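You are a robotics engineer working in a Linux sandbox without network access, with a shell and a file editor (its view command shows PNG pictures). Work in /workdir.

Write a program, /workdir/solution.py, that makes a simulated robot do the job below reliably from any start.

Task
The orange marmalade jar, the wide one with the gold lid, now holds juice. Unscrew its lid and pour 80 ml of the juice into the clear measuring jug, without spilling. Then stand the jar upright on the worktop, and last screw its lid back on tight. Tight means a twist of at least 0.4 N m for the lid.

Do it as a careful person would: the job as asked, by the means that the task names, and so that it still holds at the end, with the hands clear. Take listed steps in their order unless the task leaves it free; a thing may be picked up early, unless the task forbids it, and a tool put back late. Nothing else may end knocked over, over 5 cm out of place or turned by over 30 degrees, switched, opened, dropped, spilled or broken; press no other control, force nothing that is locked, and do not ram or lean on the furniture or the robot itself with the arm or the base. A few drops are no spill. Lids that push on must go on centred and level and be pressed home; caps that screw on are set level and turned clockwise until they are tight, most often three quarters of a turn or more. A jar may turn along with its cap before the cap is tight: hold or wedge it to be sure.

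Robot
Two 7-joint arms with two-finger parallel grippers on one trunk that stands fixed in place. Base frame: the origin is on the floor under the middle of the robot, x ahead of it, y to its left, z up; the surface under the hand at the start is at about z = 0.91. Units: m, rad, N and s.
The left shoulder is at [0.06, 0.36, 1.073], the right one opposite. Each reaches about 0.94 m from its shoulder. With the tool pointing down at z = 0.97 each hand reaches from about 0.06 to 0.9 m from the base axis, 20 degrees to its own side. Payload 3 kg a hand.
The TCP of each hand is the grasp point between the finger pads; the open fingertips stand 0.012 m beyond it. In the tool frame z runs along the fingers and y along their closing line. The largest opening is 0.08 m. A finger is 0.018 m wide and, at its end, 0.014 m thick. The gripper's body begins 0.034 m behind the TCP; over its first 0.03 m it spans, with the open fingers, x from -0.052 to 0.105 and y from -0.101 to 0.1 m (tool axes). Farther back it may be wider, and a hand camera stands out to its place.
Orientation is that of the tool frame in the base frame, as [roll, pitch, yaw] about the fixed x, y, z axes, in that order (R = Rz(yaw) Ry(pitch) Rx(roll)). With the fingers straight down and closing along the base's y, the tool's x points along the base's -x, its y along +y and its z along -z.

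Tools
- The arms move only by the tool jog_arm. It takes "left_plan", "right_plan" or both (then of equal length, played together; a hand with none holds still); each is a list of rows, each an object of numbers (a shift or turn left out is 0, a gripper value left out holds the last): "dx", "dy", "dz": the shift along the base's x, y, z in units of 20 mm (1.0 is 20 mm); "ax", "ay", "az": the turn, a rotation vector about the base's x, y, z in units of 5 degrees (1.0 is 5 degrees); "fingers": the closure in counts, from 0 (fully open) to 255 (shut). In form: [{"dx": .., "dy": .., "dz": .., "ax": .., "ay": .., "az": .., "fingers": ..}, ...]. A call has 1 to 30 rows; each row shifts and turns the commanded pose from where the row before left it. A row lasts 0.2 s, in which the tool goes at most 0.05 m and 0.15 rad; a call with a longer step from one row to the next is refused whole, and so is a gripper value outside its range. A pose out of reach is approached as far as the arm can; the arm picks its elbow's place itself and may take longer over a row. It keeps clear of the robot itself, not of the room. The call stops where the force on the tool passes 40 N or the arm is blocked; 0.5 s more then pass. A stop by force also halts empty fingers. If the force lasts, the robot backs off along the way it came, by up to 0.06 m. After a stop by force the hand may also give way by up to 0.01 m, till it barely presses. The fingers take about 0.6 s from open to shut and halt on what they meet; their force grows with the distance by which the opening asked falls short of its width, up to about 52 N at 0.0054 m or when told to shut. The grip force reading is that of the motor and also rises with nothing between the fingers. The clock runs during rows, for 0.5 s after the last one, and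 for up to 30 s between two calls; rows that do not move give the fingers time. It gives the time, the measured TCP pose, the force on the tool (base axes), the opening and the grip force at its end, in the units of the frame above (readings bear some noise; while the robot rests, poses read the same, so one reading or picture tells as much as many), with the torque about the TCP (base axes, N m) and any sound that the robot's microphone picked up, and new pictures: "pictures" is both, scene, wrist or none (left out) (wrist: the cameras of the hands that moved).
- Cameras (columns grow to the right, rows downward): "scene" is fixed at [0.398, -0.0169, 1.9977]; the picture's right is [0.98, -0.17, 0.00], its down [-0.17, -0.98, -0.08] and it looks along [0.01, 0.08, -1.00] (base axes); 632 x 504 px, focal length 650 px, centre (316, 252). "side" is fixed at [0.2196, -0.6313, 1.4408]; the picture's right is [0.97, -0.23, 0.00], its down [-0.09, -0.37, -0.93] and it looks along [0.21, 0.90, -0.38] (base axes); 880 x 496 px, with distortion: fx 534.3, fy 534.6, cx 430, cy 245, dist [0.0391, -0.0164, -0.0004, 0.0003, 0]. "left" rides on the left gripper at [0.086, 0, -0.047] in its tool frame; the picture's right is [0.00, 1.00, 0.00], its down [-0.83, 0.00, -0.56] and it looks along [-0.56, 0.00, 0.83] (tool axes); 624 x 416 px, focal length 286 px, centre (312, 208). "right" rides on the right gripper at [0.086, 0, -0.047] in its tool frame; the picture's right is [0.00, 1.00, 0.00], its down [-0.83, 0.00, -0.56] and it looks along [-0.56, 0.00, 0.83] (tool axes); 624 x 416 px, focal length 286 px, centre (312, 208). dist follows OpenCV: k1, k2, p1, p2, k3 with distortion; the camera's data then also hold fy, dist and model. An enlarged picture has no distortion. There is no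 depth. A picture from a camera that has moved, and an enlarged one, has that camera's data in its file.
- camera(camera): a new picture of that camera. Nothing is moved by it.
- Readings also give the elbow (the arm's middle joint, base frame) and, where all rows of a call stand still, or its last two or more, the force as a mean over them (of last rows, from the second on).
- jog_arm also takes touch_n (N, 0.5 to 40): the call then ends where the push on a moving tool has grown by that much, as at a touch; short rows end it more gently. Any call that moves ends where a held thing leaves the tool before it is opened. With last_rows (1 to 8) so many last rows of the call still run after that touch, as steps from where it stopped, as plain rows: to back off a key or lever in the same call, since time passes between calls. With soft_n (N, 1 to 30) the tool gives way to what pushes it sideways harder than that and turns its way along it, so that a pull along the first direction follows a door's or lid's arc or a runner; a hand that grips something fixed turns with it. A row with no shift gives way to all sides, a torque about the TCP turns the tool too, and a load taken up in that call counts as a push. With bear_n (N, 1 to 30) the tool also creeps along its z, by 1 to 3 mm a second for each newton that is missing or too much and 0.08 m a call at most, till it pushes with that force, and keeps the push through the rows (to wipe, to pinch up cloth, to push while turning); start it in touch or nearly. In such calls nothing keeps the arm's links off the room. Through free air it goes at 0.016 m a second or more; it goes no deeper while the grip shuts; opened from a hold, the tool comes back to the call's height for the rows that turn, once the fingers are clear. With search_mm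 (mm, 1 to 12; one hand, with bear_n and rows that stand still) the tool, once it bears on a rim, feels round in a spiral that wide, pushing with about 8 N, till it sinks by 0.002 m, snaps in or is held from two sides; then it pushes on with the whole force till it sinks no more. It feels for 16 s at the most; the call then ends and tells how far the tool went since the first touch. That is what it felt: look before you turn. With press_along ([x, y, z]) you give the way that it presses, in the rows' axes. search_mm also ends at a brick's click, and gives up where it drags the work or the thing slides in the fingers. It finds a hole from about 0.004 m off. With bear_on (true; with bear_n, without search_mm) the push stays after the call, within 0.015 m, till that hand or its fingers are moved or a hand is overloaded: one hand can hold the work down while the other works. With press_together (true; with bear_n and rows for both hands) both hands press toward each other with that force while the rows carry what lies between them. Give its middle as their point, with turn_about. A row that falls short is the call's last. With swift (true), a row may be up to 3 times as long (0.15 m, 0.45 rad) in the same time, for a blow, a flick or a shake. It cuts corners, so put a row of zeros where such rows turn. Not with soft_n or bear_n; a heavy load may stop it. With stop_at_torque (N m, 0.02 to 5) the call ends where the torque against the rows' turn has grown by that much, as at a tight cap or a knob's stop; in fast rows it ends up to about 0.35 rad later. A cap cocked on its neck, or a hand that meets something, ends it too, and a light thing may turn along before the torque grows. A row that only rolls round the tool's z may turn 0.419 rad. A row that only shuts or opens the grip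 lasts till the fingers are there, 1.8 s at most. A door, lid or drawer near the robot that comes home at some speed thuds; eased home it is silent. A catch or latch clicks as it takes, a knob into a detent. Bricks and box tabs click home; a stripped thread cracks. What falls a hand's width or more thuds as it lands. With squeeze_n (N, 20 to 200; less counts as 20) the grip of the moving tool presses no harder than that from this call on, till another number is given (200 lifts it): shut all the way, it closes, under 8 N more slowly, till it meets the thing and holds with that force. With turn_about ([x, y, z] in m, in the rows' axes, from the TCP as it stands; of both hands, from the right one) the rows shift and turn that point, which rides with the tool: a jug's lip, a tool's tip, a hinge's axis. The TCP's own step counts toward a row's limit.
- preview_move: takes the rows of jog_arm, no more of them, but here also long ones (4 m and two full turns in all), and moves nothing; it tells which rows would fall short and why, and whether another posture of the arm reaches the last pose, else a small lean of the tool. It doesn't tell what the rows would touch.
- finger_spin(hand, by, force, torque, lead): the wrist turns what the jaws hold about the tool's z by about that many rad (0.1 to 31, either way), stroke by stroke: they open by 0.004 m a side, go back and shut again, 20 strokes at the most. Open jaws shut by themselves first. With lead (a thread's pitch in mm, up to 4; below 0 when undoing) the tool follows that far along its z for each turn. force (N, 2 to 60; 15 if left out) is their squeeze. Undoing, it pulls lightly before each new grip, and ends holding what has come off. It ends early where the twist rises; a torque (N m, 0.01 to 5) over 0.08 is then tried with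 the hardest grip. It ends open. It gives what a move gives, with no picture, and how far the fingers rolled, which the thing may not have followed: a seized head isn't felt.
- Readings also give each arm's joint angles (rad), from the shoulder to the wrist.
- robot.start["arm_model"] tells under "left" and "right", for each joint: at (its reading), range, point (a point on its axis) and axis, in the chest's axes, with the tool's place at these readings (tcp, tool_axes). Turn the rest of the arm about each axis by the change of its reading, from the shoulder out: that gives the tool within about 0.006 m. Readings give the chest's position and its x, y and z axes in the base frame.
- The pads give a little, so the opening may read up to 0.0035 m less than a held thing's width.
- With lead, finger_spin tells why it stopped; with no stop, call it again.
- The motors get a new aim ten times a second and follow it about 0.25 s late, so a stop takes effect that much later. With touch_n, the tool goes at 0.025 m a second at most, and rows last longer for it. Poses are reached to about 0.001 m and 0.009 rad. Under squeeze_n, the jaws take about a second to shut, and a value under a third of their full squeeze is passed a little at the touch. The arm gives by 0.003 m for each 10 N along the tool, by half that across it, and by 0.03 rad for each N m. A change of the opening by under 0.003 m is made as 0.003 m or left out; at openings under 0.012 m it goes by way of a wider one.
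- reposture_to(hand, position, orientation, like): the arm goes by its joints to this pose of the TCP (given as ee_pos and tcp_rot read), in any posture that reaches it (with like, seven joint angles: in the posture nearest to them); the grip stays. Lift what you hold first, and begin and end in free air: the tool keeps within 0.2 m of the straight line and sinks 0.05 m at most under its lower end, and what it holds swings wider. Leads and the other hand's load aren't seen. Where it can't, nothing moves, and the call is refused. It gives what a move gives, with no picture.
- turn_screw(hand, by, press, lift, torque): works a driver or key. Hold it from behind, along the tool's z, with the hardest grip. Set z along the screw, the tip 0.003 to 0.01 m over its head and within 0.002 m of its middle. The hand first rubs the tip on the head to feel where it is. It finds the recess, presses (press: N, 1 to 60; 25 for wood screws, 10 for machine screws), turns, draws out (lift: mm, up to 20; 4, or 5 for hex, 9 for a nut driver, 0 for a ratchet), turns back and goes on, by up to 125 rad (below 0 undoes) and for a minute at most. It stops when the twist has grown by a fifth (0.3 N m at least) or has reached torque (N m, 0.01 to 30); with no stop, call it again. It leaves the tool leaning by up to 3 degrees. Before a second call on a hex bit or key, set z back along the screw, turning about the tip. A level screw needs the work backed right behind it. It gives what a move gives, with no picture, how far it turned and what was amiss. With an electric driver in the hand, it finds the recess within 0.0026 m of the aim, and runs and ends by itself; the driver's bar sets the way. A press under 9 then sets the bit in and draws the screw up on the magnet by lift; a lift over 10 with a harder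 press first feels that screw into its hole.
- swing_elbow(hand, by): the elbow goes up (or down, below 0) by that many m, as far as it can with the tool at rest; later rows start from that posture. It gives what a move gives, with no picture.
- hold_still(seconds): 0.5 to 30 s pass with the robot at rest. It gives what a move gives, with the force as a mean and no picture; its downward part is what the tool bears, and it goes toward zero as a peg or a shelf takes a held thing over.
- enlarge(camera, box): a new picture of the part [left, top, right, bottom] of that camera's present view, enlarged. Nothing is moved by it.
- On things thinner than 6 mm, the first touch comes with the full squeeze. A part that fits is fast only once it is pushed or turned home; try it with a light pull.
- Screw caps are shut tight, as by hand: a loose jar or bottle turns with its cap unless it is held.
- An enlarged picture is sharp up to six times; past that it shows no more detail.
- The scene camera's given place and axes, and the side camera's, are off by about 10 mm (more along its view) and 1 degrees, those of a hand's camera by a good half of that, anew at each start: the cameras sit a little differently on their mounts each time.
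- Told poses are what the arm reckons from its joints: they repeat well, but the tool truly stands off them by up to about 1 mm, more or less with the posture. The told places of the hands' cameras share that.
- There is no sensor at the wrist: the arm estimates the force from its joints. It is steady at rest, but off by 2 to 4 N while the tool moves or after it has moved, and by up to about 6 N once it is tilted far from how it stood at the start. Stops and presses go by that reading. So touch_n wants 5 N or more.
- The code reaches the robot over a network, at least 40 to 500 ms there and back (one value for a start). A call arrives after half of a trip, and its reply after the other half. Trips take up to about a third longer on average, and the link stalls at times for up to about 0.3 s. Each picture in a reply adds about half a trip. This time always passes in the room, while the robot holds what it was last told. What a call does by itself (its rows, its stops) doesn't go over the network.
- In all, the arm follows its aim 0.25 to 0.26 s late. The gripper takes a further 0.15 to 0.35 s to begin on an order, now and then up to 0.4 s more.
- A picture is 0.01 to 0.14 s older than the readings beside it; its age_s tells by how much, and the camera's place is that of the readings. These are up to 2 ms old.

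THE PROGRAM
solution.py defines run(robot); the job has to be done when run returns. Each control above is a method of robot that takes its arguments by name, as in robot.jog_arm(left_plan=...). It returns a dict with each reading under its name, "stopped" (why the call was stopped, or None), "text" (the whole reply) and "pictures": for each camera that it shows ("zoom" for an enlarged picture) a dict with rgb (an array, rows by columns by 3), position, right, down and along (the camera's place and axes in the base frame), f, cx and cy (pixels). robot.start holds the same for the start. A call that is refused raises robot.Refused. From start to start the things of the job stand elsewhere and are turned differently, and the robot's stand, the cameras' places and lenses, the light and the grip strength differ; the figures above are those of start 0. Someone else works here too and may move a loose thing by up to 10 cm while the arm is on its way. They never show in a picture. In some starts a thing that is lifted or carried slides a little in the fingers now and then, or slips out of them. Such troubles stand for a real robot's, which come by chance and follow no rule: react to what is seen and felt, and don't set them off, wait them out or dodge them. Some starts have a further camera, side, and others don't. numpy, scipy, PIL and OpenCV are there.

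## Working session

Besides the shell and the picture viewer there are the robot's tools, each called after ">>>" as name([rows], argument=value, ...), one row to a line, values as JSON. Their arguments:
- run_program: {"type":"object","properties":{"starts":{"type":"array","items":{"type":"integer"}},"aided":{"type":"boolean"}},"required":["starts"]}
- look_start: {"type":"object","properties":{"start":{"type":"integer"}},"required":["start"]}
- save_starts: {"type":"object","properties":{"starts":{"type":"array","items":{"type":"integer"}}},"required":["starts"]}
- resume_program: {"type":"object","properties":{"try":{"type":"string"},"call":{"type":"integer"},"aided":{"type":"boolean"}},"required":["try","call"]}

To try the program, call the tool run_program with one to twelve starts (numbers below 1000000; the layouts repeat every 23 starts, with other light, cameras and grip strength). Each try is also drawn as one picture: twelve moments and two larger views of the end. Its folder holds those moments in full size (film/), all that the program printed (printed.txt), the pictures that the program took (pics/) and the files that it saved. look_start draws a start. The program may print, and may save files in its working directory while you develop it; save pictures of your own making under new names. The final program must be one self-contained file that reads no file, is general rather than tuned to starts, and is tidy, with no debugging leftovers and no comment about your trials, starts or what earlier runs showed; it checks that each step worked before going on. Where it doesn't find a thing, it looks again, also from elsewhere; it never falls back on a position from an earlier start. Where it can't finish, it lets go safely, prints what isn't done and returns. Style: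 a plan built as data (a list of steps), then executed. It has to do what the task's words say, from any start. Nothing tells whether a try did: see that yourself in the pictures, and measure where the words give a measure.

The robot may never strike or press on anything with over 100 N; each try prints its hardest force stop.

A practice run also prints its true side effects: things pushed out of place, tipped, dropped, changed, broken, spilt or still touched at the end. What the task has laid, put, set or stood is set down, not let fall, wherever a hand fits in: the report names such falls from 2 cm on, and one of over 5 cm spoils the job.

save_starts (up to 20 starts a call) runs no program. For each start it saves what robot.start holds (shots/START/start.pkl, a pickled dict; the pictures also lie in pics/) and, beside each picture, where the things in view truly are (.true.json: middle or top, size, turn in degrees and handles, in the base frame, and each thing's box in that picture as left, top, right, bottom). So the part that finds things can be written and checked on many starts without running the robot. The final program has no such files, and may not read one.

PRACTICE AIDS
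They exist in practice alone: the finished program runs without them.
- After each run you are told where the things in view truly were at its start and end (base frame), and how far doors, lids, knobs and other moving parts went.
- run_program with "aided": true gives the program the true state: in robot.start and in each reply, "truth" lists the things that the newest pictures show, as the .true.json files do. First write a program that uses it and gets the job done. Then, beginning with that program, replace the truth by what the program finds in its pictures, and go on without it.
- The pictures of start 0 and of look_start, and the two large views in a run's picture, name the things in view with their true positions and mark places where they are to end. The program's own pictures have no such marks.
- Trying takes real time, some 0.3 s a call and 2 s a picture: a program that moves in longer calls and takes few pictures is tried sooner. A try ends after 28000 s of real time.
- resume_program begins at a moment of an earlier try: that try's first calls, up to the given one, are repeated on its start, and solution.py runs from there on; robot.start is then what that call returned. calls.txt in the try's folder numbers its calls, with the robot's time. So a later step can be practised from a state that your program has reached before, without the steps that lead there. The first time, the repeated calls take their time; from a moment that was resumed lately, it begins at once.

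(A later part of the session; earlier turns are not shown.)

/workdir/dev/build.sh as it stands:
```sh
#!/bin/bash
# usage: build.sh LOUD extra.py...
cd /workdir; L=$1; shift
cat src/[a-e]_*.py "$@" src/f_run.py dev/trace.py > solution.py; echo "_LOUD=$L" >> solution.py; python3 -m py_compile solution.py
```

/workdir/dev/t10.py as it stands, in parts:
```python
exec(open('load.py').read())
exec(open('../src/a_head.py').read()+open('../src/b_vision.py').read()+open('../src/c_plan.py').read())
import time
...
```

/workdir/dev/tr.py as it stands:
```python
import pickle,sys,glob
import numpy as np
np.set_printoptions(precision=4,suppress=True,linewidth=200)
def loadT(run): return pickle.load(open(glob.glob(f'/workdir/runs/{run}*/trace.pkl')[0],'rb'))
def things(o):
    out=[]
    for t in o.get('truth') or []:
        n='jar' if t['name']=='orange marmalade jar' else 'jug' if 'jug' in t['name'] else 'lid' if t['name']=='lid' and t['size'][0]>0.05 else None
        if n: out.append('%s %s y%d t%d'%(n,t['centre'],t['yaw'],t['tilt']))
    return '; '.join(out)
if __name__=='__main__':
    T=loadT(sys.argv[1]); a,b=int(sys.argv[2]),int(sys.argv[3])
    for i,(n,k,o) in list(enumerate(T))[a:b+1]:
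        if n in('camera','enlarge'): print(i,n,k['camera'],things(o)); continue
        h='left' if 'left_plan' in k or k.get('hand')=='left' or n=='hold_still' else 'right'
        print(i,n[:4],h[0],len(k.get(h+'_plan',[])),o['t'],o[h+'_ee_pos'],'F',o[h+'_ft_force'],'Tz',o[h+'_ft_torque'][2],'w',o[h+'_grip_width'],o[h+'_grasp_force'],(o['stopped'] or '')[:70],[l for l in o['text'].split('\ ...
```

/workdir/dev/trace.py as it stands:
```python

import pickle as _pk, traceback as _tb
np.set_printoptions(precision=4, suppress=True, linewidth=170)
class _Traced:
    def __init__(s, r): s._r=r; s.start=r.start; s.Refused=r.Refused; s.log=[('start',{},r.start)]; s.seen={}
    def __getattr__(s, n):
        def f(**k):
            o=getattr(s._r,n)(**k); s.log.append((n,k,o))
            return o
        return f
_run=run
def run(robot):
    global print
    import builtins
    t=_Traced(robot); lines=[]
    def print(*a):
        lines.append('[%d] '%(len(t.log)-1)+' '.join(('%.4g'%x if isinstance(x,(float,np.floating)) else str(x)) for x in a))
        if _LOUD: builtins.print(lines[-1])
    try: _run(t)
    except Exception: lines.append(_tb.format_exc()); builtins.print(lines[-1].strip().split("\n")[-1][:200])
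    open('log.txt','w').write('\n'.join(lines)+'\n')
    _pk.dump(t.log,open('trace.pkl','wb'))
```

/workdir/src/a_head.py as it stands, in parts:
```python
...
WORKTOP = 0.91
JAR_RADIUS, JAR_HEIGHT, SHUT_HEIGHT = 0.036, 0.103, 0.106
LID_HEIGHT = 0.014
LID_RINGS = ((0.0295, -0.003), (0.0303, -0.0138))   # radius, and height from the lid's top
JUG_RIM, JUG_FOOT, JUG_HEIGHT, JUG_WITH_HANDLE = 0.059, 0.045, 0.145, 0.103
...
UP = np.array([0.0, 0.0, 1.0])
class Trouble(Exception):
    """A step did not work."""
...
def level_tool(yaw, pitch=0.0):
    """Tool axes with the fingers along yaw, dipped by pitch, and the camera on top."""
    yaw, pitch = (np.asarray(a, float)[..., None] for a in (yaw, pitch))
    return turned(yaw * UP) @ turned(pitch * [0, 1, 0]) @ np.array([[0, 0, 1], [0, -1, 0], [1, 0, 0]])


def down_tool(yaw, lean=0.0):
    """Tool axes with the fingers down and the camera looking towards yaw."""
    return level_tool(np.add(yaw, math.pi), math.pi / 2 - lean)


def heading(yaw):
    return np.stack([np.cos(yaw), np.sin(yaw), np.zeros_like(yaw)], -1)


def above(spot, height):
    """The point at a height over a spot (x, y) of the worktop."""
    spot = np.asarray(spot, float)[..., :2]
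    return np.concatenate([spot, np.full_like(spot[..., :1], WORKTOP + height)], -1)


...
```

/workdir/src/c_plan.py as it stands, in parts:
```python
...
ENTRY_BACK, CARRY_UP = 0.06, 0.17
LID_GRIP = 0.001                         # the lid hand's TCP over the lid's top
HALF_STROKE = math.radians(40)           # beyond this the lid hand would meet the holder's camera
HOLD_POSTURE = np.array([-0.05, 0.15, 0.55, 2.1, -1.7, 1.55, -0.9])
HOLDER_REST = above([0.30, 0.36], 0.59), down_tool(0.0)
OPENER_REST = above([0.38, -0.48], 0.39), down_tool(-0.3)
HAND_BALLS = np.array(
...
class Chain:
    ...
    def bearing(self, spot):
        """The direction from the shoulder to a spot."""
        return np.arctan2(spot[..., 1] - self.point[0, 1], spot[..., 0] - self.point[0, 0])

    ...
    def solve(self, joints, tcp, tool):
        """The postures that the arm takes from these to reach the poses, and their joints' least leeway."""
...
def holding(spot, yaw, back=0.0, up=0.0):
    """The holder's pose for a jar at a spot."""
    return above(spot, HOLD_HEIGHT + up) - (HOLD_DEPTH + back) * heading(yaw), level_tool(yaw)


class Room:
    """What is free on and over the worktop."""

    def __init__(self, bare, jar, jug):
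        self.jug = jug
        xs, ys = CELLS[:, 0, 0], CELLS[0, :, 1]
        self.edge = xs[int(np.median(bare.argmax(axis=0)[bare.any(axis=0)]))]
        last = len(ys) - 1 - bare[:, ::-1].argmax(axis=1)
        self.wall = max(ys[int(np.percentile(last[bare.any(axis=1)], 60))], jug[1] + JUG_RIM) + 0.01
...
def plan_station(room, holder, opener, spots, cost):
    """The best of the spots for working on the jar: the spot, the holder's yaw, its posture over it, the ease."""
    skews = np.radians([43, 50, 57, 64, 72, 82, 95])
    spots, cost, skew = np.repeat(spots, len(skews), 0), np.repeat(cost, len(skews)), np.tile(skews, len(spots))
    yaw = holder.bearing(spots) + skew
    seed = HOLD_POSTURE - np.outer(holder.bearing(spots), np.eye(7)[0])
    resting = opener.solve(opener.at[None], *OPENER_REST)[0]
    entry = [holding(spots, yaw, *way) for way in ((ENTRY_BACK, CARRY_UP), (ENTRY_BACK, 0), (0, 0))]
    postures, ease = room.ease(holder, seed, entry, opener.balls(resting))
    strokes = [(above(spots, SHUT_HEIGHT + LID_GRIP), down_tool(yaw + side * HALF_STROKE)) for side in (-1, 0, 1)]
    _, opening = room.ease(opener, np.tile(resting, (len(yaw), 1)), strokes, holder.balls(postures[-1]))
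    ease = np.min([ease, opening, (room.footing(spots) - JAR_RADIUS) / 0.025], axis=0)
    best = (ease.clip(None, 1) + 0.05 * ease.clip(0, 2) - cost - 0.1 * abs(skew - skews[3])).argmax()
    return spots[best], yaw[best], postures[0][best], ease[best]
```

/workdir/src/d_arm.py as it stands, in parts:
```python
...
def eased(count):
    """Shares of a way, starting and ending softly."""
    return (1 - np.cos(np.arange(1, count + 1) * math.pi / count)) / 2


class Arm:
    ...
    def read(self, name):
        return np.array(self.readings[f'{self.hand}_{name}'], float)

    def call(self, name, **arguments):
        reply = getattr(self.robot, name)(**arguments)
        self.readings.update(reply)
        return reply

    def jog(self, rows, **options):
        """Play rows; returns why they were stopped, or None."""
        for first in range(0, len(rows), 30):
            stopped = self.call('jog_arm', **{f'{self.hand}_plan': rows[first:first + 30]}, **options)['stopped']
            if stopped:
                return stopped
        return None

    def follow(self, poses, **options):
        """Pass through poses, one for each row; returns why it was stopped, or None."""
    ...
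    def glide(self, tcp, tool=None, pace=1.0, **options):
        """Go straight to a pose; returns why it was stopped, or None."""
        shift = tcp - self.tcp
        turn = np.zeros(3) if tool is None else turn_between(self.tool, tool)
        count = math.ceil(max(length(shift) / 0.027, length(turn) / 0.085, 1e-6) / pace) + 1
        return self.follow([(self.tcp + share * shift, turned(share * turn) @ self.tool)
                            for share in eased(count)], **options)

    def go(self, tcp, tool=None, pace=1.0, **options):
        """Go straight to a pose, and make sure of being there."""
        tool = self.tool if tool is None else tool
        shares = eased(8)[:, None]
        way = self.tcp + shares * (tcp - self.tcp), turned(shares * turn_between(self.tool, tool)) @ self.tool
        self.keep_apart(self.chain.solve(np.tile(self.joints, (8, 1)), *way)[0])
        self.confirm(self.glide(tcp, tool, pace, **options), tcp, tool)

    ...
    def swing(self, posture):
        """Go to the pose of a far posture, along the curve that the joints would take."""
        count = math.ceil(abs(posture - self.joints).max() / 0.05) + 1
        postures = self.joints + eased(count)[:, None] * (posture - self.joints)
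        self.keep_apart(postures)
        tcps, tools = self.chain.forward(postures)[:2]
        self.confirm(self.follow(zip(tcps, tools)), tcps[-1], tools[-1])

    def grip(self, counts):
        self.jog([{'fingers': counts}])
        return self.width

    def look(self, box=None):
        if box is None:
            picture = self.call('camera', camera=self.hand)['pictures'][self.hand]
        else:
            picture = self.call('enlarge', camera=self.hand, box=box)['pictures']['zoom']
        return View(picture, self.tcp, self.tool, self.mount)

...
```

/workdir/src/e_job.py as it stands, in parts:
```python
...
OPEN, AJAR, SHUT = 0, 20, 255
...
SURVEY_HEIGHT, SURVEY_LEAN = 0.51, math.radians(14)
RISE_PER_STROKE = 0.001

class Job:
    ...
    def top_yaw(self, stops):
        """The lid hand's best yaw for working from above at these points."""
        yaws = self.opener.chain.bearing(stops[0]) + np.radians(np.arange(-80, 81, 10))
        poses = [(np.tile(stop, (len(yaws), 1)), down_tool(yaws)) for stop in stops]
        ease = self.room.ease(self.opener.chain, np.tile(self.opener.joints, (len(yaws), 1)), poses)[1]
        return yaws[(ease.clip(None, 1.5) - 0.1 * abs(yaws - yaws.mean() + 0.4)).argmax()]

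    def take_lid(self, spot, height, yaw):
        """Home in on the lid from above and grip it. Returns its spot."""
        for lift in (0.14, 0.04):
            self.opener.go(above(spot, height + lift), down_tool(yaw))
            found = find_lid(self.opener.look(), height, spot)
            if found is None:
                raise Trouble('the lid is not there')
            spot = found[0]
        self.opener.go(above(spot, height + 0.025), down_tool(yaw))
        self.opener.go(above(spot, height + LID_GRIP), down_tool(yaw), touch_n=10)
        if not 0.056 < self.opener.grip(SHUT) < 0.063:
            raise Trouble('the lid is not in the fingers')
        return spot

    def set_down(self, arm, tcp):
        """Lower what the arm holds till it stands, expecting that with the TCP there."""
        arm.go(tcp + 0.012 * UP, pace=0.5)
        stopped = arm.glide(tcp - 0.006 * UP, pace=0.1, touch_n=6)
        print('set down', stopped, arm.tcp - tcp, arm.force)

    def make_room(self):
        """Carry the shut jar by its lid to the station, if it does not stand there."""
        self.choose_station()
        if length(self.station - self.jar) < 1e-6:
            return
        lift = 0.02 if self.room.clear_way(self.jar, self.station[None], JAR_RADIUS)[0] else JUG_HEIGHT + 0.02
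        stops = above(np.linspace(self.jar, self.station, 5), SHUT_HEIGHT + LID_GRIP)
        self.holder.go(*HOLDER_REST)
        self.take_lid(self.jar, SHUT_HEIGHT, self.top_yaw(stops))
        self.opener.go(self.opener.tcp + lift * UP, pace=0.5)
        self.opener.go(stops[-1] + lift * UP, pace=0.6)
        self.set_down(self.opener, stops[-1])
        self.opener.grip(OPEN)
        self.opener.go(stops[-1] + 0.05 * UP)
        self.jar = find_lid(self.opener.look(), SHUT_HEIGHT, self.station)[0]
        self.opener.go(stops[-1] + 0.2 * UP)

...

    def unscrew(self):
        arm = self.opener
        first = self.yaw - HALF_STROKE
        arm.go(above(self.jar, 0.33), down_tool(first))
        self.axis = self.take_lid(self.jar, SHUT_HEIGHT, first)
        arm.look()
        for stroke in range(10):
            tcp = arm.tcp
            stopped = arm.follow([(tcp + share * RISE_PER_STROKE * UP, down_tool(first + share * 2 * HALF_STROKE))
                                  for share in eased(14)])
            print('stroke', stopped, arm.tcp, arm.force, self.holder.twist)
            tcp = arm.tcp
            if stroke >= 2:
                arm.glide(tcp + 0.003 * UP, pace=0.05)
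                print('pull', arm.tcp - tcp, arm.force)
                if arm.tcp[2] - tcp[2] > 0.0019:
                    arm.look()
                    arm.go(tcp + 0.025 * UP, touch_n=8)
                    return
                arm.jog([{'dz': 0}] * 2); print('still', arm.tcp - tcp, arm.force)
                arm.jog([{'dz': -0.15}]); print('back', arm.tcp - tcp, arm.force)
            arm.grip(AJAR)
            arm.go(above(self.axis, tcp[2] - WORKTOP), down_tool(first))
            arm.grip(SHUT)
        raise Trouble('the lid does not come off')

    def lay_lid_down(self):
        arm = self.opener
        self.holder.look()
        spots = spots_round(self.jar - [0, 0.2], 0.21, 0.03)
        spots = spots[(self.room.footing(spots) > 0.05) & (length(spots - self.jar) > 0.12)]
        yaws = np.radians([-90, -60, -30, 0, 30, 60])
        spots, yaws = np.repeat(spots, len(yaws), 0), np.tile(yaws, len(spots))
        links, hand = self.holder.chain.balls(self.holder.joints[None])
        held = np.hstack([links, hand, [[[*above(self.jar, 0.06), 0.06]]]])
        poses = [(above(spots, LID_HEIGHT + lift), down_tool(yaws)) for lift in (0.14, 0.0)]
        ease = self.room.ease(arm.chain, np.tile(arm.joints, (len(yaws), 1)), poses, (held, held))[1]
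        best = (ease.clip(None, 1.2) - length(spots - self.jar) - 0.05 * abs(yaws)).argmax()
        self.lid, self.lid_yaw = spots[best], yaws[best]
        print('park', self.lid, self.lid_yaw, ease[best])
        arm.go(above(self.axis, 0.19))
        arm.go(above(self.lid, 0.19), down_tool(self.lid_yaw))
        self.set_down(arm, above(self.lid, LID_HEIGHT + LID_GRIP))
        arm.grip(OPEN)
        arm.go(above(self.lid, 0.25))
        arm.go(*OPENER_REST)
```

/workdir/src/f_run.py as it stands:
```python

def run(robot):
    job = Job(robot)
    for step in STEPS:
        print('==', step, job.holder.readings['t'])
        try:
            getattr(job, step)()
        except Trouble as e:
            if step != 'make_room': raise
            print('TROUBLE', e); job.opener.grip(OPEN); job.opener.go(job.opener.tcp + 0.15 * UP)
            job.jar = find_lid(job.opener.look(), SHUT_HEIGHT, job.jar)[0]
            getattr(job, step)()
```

```bash
cd /workdir/dev; cat > x2.py <<'E'
STEPS=['clear_test']
def clear_test(self):
    arm=self.opener; H=self.holder; J=np.array([0.42,-0.1]); yaw=math.radians(-10); up=0.17
    arm.go(*OPENER_REST); H.go(*HOLDER_REST)
    q,_=H.chain.solve((HOLD_POSTURE-np.eye(7)[0]*H.chain.bearing(J))[None],*holding(J,yaw,0,up)); H.swing(q[0]); H.go(*holding(J,yaw,0,up)); H.grip(30)
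    arm.grip(AJAR); T=above(J,SHUT_HEIGHT+LID_GRIP+up); arm.keep_apart=lambda p:None
    for base,angles in ((0,(-45,-35,-15,0,35)),(180,(-55,-45,-35,-20,0,20,35))):
        for a in angles:
            R=down_tool(yaw+math.radians(base+a))
            if a==angles[0]:
                arm.go(T+0.08*UP,down_tool(yaw+math.radians(base/2))); arm.go(T+0.08*UP,R)
            arm.go(T+0.03*UP,R)
            s1=arm.glide(T-0.025*UP,R,pace=0.15,touch_n=5); d1=T-arm.tcp
            arm.go(T+0.03*UP,R); d2=np.zeros(3); s2=None
            if d1[2]>0.001:
                arm.go(T,R,pace=0.3)
                s2=arm.glide(T-0.02*heading(yaw),R,pace=0.1,touch_n=5); d2=T-arm.tcp
                arm.go(T,R); arm.go(T+0.03*UP,R)
            print(base,a,'down %.1f'%(1000*d1[2]),bool(s1),'back %.1f'%(1000*d2@heading(yaw)),bool(s2),'q7 %.2f'%arm.joints[6])
Job.clear_test=clear_test
E
./build.sh True dev/x2.py; python3 tr.py 015 52 66;  grep -n "pull\|still\|back\|seen\|close\|swung" ../runs/015_start5/log.txt
```

```text
52 jog_ r 18 82.7 [0.4504, -0.1806, 1.0191] F [0.2, -0.2, -0.4] Tz -0.12 w 0.0736 0.2  
53 jog_ r 1 84.3 [0.4505, -0.1805, 1.0191] F [0.3, -0.2, -0.3] Tz -0.11 w 0.0601 47.3  
54 jog_ r 14 87.7 [0.4504, -0.1799, 1.0203] F [0.7, 0.9, 1.1] Tz -0.03 w 0.0601 47.0  
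55 jog_ r 4 89.1 [0.4504, -0.1798, 1.0207] F [1.2, 0.7, -4.9] Tz -0.07 w 0.0601 47.1  
56 jog_ r 2 90.1 [0.451, -0.1802, 1.0208] F [0.0, 1.9, -5.7] Tz -0.04 w 0.0601 47.7  
57 jog_ r 1 90.9 [0.4508, -0.1802, 1.02] F [0.0, 2.4, -0.1] Tz -0.03 w 0.0601 47.3  
58 jog_ r 1 91.9 [0.4509, -0.1803, 1.0202] F [-0.2, 0.0, -0.1] Tz -0.02 w 0.0739 0.1  
59 jog_ r 18 96.0 [0.451, -0.1805, 1.0196] F [0.7, -0.2, 0.3] Tz 0.12 w 0.0739 0.1  
60 jog_ r 1 97.7 [0.451, -0.1805, 1.0197] F [0.7, -0.1, 0.5] Tz 0.14 w 0.0601 46.5  
61 jog_ r 14 101.1 [0.4508, -0.1805, 1.0211] F [-0.2, -1.1, 0.0] Tz -0.11 w 0.0601 47.0  
62 jog_ r 4 102.5 [0.4509, -0.1805, 1.0236] F [-0.5, -1.1, -0.3] Tz -0.16 w 0.0601 46.9  
63 camera right jar [0.45, -0.18, 0.961] y-93 t0; jug [0.437, 0.065, 0.982] y-39 t0; lid [0.45, -0.181, 1.016] y-135 t0
64 jog_ r 2 104.1 [0.4505, -0.1805, 1.0466] F [1.0, 0.5, 0.0] Tz -0.13 w 0.0601 46.9  
65 camera left jar [0.45, -0.18, 0.961] y-93 t0; jug [0.437, 0.065, 0.982] y-39 t0; lid [0.45, -0.181, 1.039] y-135 t0
66 jog_ r 3 105.5 [0.4499, -0.1806, 1.0997] F [-0.2, 0.2, -0.9] Tz -0.11 w 0.0601 46.5  
8:[27] swung [-0.1355  0.013   0.1424  0.004  -0.0175  0.0221  0.0015]
9:[28] seen (array([ 0.4523, -0.1799]), np.float32(0.9785331))
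10:[30] seen (array([ 0.4523, -0.1802]), np.float32(0.95916563))
11:[32] close [ 0.4483 -0.1798  1.0188] 0.7639
16:[55] pull [0.     0.0001 0.0004] [ 1.2  0.7 -4.9]
17:[56] still [ 0.0006 -0.0003  0.0005] [ 0.   1.9 -5.7]
18:[57] back [ 0.0004 -0.0003 -0.0003] [ 0.   2.4 -0.1]
20:[62] pull [0.0001 0.     0.0025] [-0.5 -1.1 -0.3]
```

>>> run_program(starts=[0], aided=true)

```text
start 0: the program ran to its end; ended at 188 s after 95 calls; force stops 0; side effects: none; picture: runs/016_start0/film.png
truly, at the start (base frame, m): orange marmalade jar middle [0.412, -0.117, 0.961], turned -28.0 degrees; measuring jug middle [0.439, 0.301, 0.982], turned 135.0 degrees; main worktop top [0.74, 0.236, 0.91], turned 90.0 degrees; lid middle [0.412, -0.117, 1.009], turned -28.0 degrees; blender plug middle [0.63, 0.297, 0.978], turned 0.0 degrees; lid middle [0.615, -0.098, 1.004], turned 110.0 degrees
truly, at the end (base frame, m): orange marmalade jar middle [0.412, -0.117, 0.961], turned -28.0 degrees; measuring jug middle [0.439, 0.301, 0.982], turned 135.0 degrees; main worktop top [0.74, 0.236, 0.91], turned 90.0 degrees; lid middle [0.412, -0.117, 1.009], turned -28.0 degrees; lid middle [0.615, -0.098, 1.004], turned 110.0 degrees; spice jar middle [0.615, -0.098, 0.96], turned 110.0 degrees; salt shaker middle [0.7, -0.168, 0.954], turned 90.0 degrees; blender rotor middle [0.693, 0.004, 0.942], turned to 0.0 degrees (shut 0.0, open 360.0)
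truly, parts that move: front right burner knob turns from 0 (shut) to 245 (open) degrees: 230 at the start, 230 to 230 on the way, 230 at the end; back right burner knob turns from 0 (shut) to 245 (open) degrees: 0 at the start, 0 to 0 on the way, 0 at the end; blender rotor turns from 0 (shut) to 360 (open) degrees: 0 at the start, 0 to 0 on the way, 0 at the end
[0] == clear_test 0
[16] 0 -45 down 21.7 True back 18.4 True q7 1.47
[23] 0 -35 down 25.0 False back 19.7 False q7 1.30
[30] 0 -15 down 5.8 True back 20.2 False q7 0.96
[37] 0 0 down 6.9 True back 19.5 False q7 0.70
[44] 0 35 down 24.8 False back 20.2 False q7 0.12
[53] 180 -55 down 23.6 True back 13.5 True q7 -1.40
[60] 180 -45 down 25.4 False back 19.9 False q7 -1.56
[67] 180 -35 down 24.9 False back 19.5 False q7 -1.74
[74] 180 -20 down 25.2 False back 16.7 True q7 -1.98
[81] 180 0 down 25.0 False back 20.0 False q7 -2.32
[88] 180 20 down 25.2 False back 19.1 False q7 -2.65
[95] 180 35 down 25.2 False back 20.2 False q7 -2.91
```

```bash
cd /workdir/src; python3 - <<'E'
s=open('c_plan.py').read()
s=s.replace("HALF_STROKE = math.radians(40)           # beyond this the lid hand would meet the holder's camera","STROKE = math.radians(90)                # in a longer one the lid hand would meet the holder's camera")
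s=s.replace("OPENER_REST = above([0.38, -0.48], 0.39), down_tool(-0.3)","OPENER_REST = above([0.38, -0.48], 0.39), down_tool(math.pi / 2)")
s=s.replace('''class Room:''','''def stroke_tool(yaw, share):
    """The lid hand's axes, facing a holder with that yaw, at a share of an anticlockwise stroke."""
    return down_tool(yaw + math.pi + (share - 0.5) * STROKE)


def pouring(jug, yaw, tilt, lip, back=0.0, up=0.0):
    """The holder's pose with the jar's lip (in tool axes) over the jug, and its foot just above the rim."""
    tool = level_tool(yaw, tilt)
    foot = JAR_HEIGHT * max(math.cos(tilt), 0) + 0.008 * math.sin(tilt)
    return above(jug, JUG_HEIGHT + 0.012 + foot + up) - back * heading(yaw) - tool @ lip, tool


class Room:''')
s=s.replace("strokes = [(above(spots, SHUT_HEIGHT + LID_GRIP), down_tool(yaw + side * HALF_STROKE)) for side in (-1, 0, 1)]","strokes = [(above(spots, SHUT_HEIGHT + LID_GRIP), stroke_tool(yaw, share)) for share in (0, 0.5, 1)]")
open('c_plan.py','w').write(s)
s=open('e_job.py').read()
i=s.index("    def unscrew("); j=s.index("    def lay_lid_down(")
s=s[:i]+'''    def unscrew(self):
        arm = self.opener
        arm.go(above(self.jar, 0.33), stroke_tool(self.yaw, 0))
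        self.axis = self.take_lid(self.jar, SHUT_HEIGHT, stroke_tool(self.yaw, 0))
        arm.look()
        for stroke in range(10):
            tcp = arm.tcp
            stopped = arm.follow([(tcp + share * RISE_PER_STROKE * UP, stroke_tool(self.yaw, share))
                                  for share in eased(17)])
            print('stroke', stopped, arm.tcp, arm.force, self.holder.twist)
            tcp = arm.tcp
            if stroke >= 2:
                arm.jog([{'dz': 0.05}] * 3)
                print('pull', arm.tcp - tcp, arm.force)
                if arm.tcp[2] - tcp[2] > 0.0017:
                    arm.look()
                    arm.go(tcp + 0.025 * UP, touch_n=8)
                    return
                arm.jog([{'dz': -0.15}])
            arm.grip(AJAR)
            arm.go(above(self.axis, tcp[2] - WORKTOP), stroke_tool(self.yaw, 0))
            arm.grip(SHUT)
        raise Trouble('the lid does not come off')

'''+s[j:]
s=s.replace("def take_lid(self, spot, height, yaw):","def take_lid(self, spot, height, tool):")
a=s.index("def take_lid"); b=s.index("def set_down")
s=s[:a]+s[a:b].replace("down_tool(yaw)","tool")+s[b:]
s=s.replace("SHUT_HEIGHT, self.top_yaw(stops))","SHUT_HEIGHT, down_tool(self.top_yaw(stops)))")
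s=s.replace("yaws = np.radians([-90, -60, -30, 0, 30, 60])","yaws = np.radians([90, 120, 150, 180])").replace(" - 0.05 * abs(yaws))",")")
s=s.replace("RISE_PER_STROKE = 0.001","RISE_PER_STROKE = 0.0011")
open('e_job.py','w').write(s)
s=open('a_head.py').read()
s=s.replace("LID_RINGS = ((0.0295, -0.003), (0.0303, -0.0138))","LID_RINGS = ((0.0295, -0.003), (0.0303, -0.0138), (0.027, -0.0002))")
open('a_head.py','w').write(s)
E
cat > ../dev/x3.py <<'E'
STEPS=['calibrate','survey','make_room','hold_jar','unscrew','lay_lid_down','pour_test']
def pour_test(self):
    H=self.holder; jug=self.room.jug; lip=np.array([0.046,0,0.031]); rad=math.radians
    BOX=[190,160,434,416]
    side=H.robot.start['pictures']['side']; c=np.array([side['right'],side['down'],side['along']])@(above(jug,0.035)-side['position']); u=side['cx']+side['f']*c[0]/c[2]; v=side['cy']+side['f']*c[1]/c[2]
    def shots(tag):
        print('shot',tag); H.look(); H.look(BOX)
    shots('table')
    H.go(H.tcp+CARRY_UP*UP,pace=0.5)
    yaw=H.chain.bearing(jug)+rad(70)
    H.go(*pouring(jug,yaw,0,lip,0.05,0.05),pace=0.4); H.call('hold_still',seconds=2); shots(0)
    def tilt(a,b,rate,pa=(0,0),pb=(0,0)):
        n=max(3,math.ceil(abs(b-a)/rate*5))
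        st=H.follow([pouring(jug,yaw,rad(a+(b-a)*s),lip,*(np.array(pa)*(1-s)+np.array(pb)*s)) for s in eased(n)]); assert not st,st
    tilt(0,20,15,(0.05,0.05),(0.05,0.05)); shots(20)
    tilt(20,35,15,(0.05,0.05),(0.04,0.05)); shots(35)
    tilt(35,45,15,(0.04,0.05),(0,0)); now=45; shots(45)
    for th in (64,70,75,80,84,88):
        tilt(now,th-12,15); tilt(th-12,th,5); H.call('hold_still',seconds=4); print('poured',th); H.look()
        tilt(th,45,20); H.call('hold_still',seconds=2); shots(45)
        tilt(45,30,15); now=30; H.call('hold_still',seconds=2); shots(30)
        H.call('enlarge',camera='side',box=[int(u-66),int(v-40),int(u+66),int(v+40)])
    tilt(30,0,15); shots(0)
Job.pour_test=pour_test
E
../dev/build.sh False dev/x3.py
```

```text
(no output)
```

>>> run_program(starts=[5], aided=true)

```text
start 5: the program ran to its end; ended at 25 s after 21 calls; force stops 0; side effects: none; picture: runs/017_start5/film.png
truly, at the start (base frame, m): orange marmalade jar middle [0.477, -0.148, 0.961], turned -93.0 degrees; measuring jug middle [0.437, 0.065, 0.982], turned -39.0 degrees; main worktop top [0.69, 0.186, 0.91], turned 90.0 degrees; lid middle [0.565, -0.203, 1.004], turned 110.0 degrees; lid middle [0.477, -0.148, 1.009], turned -93.0 degrees; spice jar middle [0.565, -0.203, 0.96], turned 110.0 degrees; salt shaker middle [0.65, -0.273, 0.954], turned 90.0 degrees; blender plug middle [0.58, 0.247, 0.978], turned 0.0 degrees; blender rotor middle [0.643, -0.046, 0.942], turned to 0.0 degrees (shut 0.0, open 360.0); potato masher middle [0.888, -0.216, 0.939], turned 102.0 degrees
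truly, at the end (base frame, m): orange marmalade jar middle [0.477, -0.148, 0.961], turned -93.0 degrees; measuring jug middle [0.437, 0.065, 0.982], turned -39.0 degrees; main worktop top [0.69, 0.186, 0.91], turned 90.0 degrees; lid middle [0.477, -0.148, 1.009], turned -93.0 degrees; lid middle [0.565, -0.203, 1.004], turned 110.0 degrees; spice jar middle [0.565, -0.203, 0.96], turned 110.0 degrees; blender rotor middle [0.643, -0.046, 0.942], turned to 0.0 degrees (shut 0.0, open 360.0); salt shaker middle [0.65, -0.273, 0.954], turned 90.0 degrees; potato masher middle [0.888, -0.216, 0.939], turned 102.0 degrees; front right burner knob middle [0.567, -0.515, 0.926], turned to 230.0 degrees (shut 0.0, open 245.0); blender plug middle [0.58, 0.247, 0.978], turned 0.0 degrees; hand blender middle [0.809, 0.021, 0.94], turned -68.0 degrees
truly, parts that move: blender rotor turns from 0 (shut) to 360 (open) degrees: 0 at the start, 0 to 0 on the way, 0 at the end; front right burner knob turns from 0 (shut) to 245 (open) degrees: 230 at the start, 230 to 230 on the way, 230 at the end
<run_path>.Trouble: the lid is not there
```

```bash
cd /workdir/runs; d=$(ls | tail -1); cut -c1-150 $d/log.txt | grep -v shot; ls $d/pics | grep png | tr '\n' ' '
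```

```text
[0] == calibrate 0
[0] == survey 0
[8] survey [ 0.479  -0.1467] [0.426 0.076] 0.7222 0.3145
[8] == make_room 9.5
[8] station [ 0.39 -0.18] -8.575 1.147
[13] TROUBLE the lid is not there
[16] station [ 0.39 -0.18] -8.575 1.147
Traceback (most recent call last):
  File "solution.py", line 743, in run
    getattr(job, step)()
    ~~~~~~~~~~~~~~~~~~^^
  File "solution.py", line 639, in make_room
    self.take_lid(self.jar, SHUT_HEIGHT, down_tool(self.top_yaw(stops)))
    ~~~~~~~~~~~~~^^^^^^^^^^^^^^^^^^^^^^^^^^^^^^^^^^^^^^^^^^^^^^^^^^^^^^^
  File "solution.py", line 617, in take_lid
    raise Trouble('the lid is not there')
<run_path>.Trouble: the lid is not there

During handling of the above exception, another exception occurred:

Traceback (most recent call last):
  File "solution.py", line 767, in run
    try: _run(t)
         ~~~~^^^
  File "solution.py", line 748, in run
    getattr(job, step)()
    ~~~~~~~~~~~~~~~~~~^^
  File "solution.py", line 639, in make_room
    self.take_lid(self.jar, SHUT_HEIGHT, down_tool(self.top_yaw(stops)))
    ~~~~~~~~~~~~~^^^^^^^^^^^^^^^^^^^^^^^^^^^^^^^^^^^^^^^^^^^^^^^^^^^^^^^
  File "solution.py", line 617, in take_lid
    raise Trouble('the lid is not there')
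<run_path>.Trouble: the lid is not there

000_left.png 000_right.png 000_scene.png 000_side.png 004_left.png 005_right.png 008_left.png 009_right.png 013_right.png 015_right.png 019_right.png 022_right.png 025_right.png 
```

```bash
cd /workdir; ls; ls runs | tail -8; wc -l src/*.py dev/*.py; cat src/a_head.py
```

```text
__pycache__
dev
pics
runs
shots
solution.py
src
start0
summ.py
010_start9
011_start5
012_start5
013_start5
014_start5
015_start5
016_start0
017_start5
   73 src/a_head.py
  196 src/b_vision.py
  171 src/c_plan.py
  108 src/d_arm.py
  164 src/e_job.py
   12 src/f_run.py
   38 dev/ba.py
   56 dev/base.py
   10 dev/draw.py
   26 dev/e1.py
   31 dev/e2.py
   49 dev/e3.py
   32 dev/e4.py
   24 dev/e5.py
   17 dev/e6.py
   31 dev/fing.py
   49 dev/fingfit.py
   44 dev/kin.py
   23 dev/lid0.py
   45 dev/lidfit.py
   22 dev/lidfit2.py
    6 dev/load.py
   19 dev/map.py
   13 dev/mont.py
   12 dev/t1.py
   22 dev/t10.py
   15 dev/t11.py
   10 dev/t12.py
   28 dev/t2.py
   10 dev/t3.py
   12 dev/t4.py
   36 dev/t5.py
   13 dev/t6.py
   26 dev/t7.py
   25 dev/t8.py
   16 dev/t9.py
   14 dev/t_ik.py
   16 dev/tr.py
   22 dev/trace.py
   55 dev/vis0.py
   25 dev/x1.py
   20 dev/x2.py
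   24 dev/x3.py
 1660 total
"""Unscrew the marmalade jar, pour 80 ml into the measuring jug, stand the jar down and shut it.

The left hand holds the jar from the side and pours; the right hand works the lid from above.
Everything is found with the hand cameras, whose mounts are first measured from the finger pads.
"""
import math
import warnings

import cv2
import numpy as np
from scipy import ndimage
from scipy.optimize import least_squares
from scipy.spatial.transform import Rotation

warnings.filterwarnings('ignore', 'Gimbal lock')

WANTED_ML = 80.0
TIGHT_NM = 0.4

# Sizes of the things, in m. Heights count from the worktop.
WORKTOP = 0.91
JAR_RADIUS, JAR_HEIGHT, SHUT_HEIGHT = 0.036, 0.103, 0.106
LID_HEIGHT = 0.014
LID_RINGS = ((0.0295, -0.003), (0.0303, -0.0138), (0.027, -0.0002))   # radius, and height from the lid's top
JUG_RIM, JUG_FOOT, JUG_HEIGHT, JUG_WITH_HANDLE = 0.059, 0.045, 0.145, 0.103
CLUTTER_HEIGHT = 0.125

UP = np.array([0.0, 0.0, 1.0])


class Trouble(Exception):
    """A step did not work."""


# ---------------------------------------------------------------- geometry

def turned(vector):
    return Rotation.from_rotvec(vector).as_matrix()


def turn_between(first, second):
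    """The rotation vector, in base axes, that takes the first axes to the second."""
    return Rotation.from_matrix(second @ np.swapaxes(first, -1, -2)).as_rotvec()


def level_tool(yaw, pitch=0.0):
    """Tool axes with the fingers along yaw, dipped by pitch, and the camera on top."""
    yaw, pitch = (np.asarray(a, float)[..., None] for a in (yaw, pitch))
    return turned(yaw * UP) @ turned(pitch * [0, 1, 0]) @ np.array([[0, 0, 1], [0, -1, 0], [1, 0, 0]])


def down_tool(yaw, lean=0.0):
    """Tool axes with the fingers down and the camera looking towards yaw."""
    return level_tool(np.add(yaw, math.pi), math.pi / 2 - lean)


def heading(yaw):
    return np.stack([np.cos(yaw), np.sin(yaw), np.zeros_like(yaw)], -1)


def above(spot, height):
    """The point at a height over a spot (x, y) of the worktop."""
    spot = np.asarray(spot, float)[..., :2]
    return np.concatenate([spot, np.full_like(spot[..., :1], WORKTOP + height)], -1)


def ring(radius, height=0.0, count=72):
    return radius * heading(np.arange(count) * 2 * math.pi / count) + height * UP


def length(vectors):
    return np.linalg.norm(vectors, axis=-1)
```

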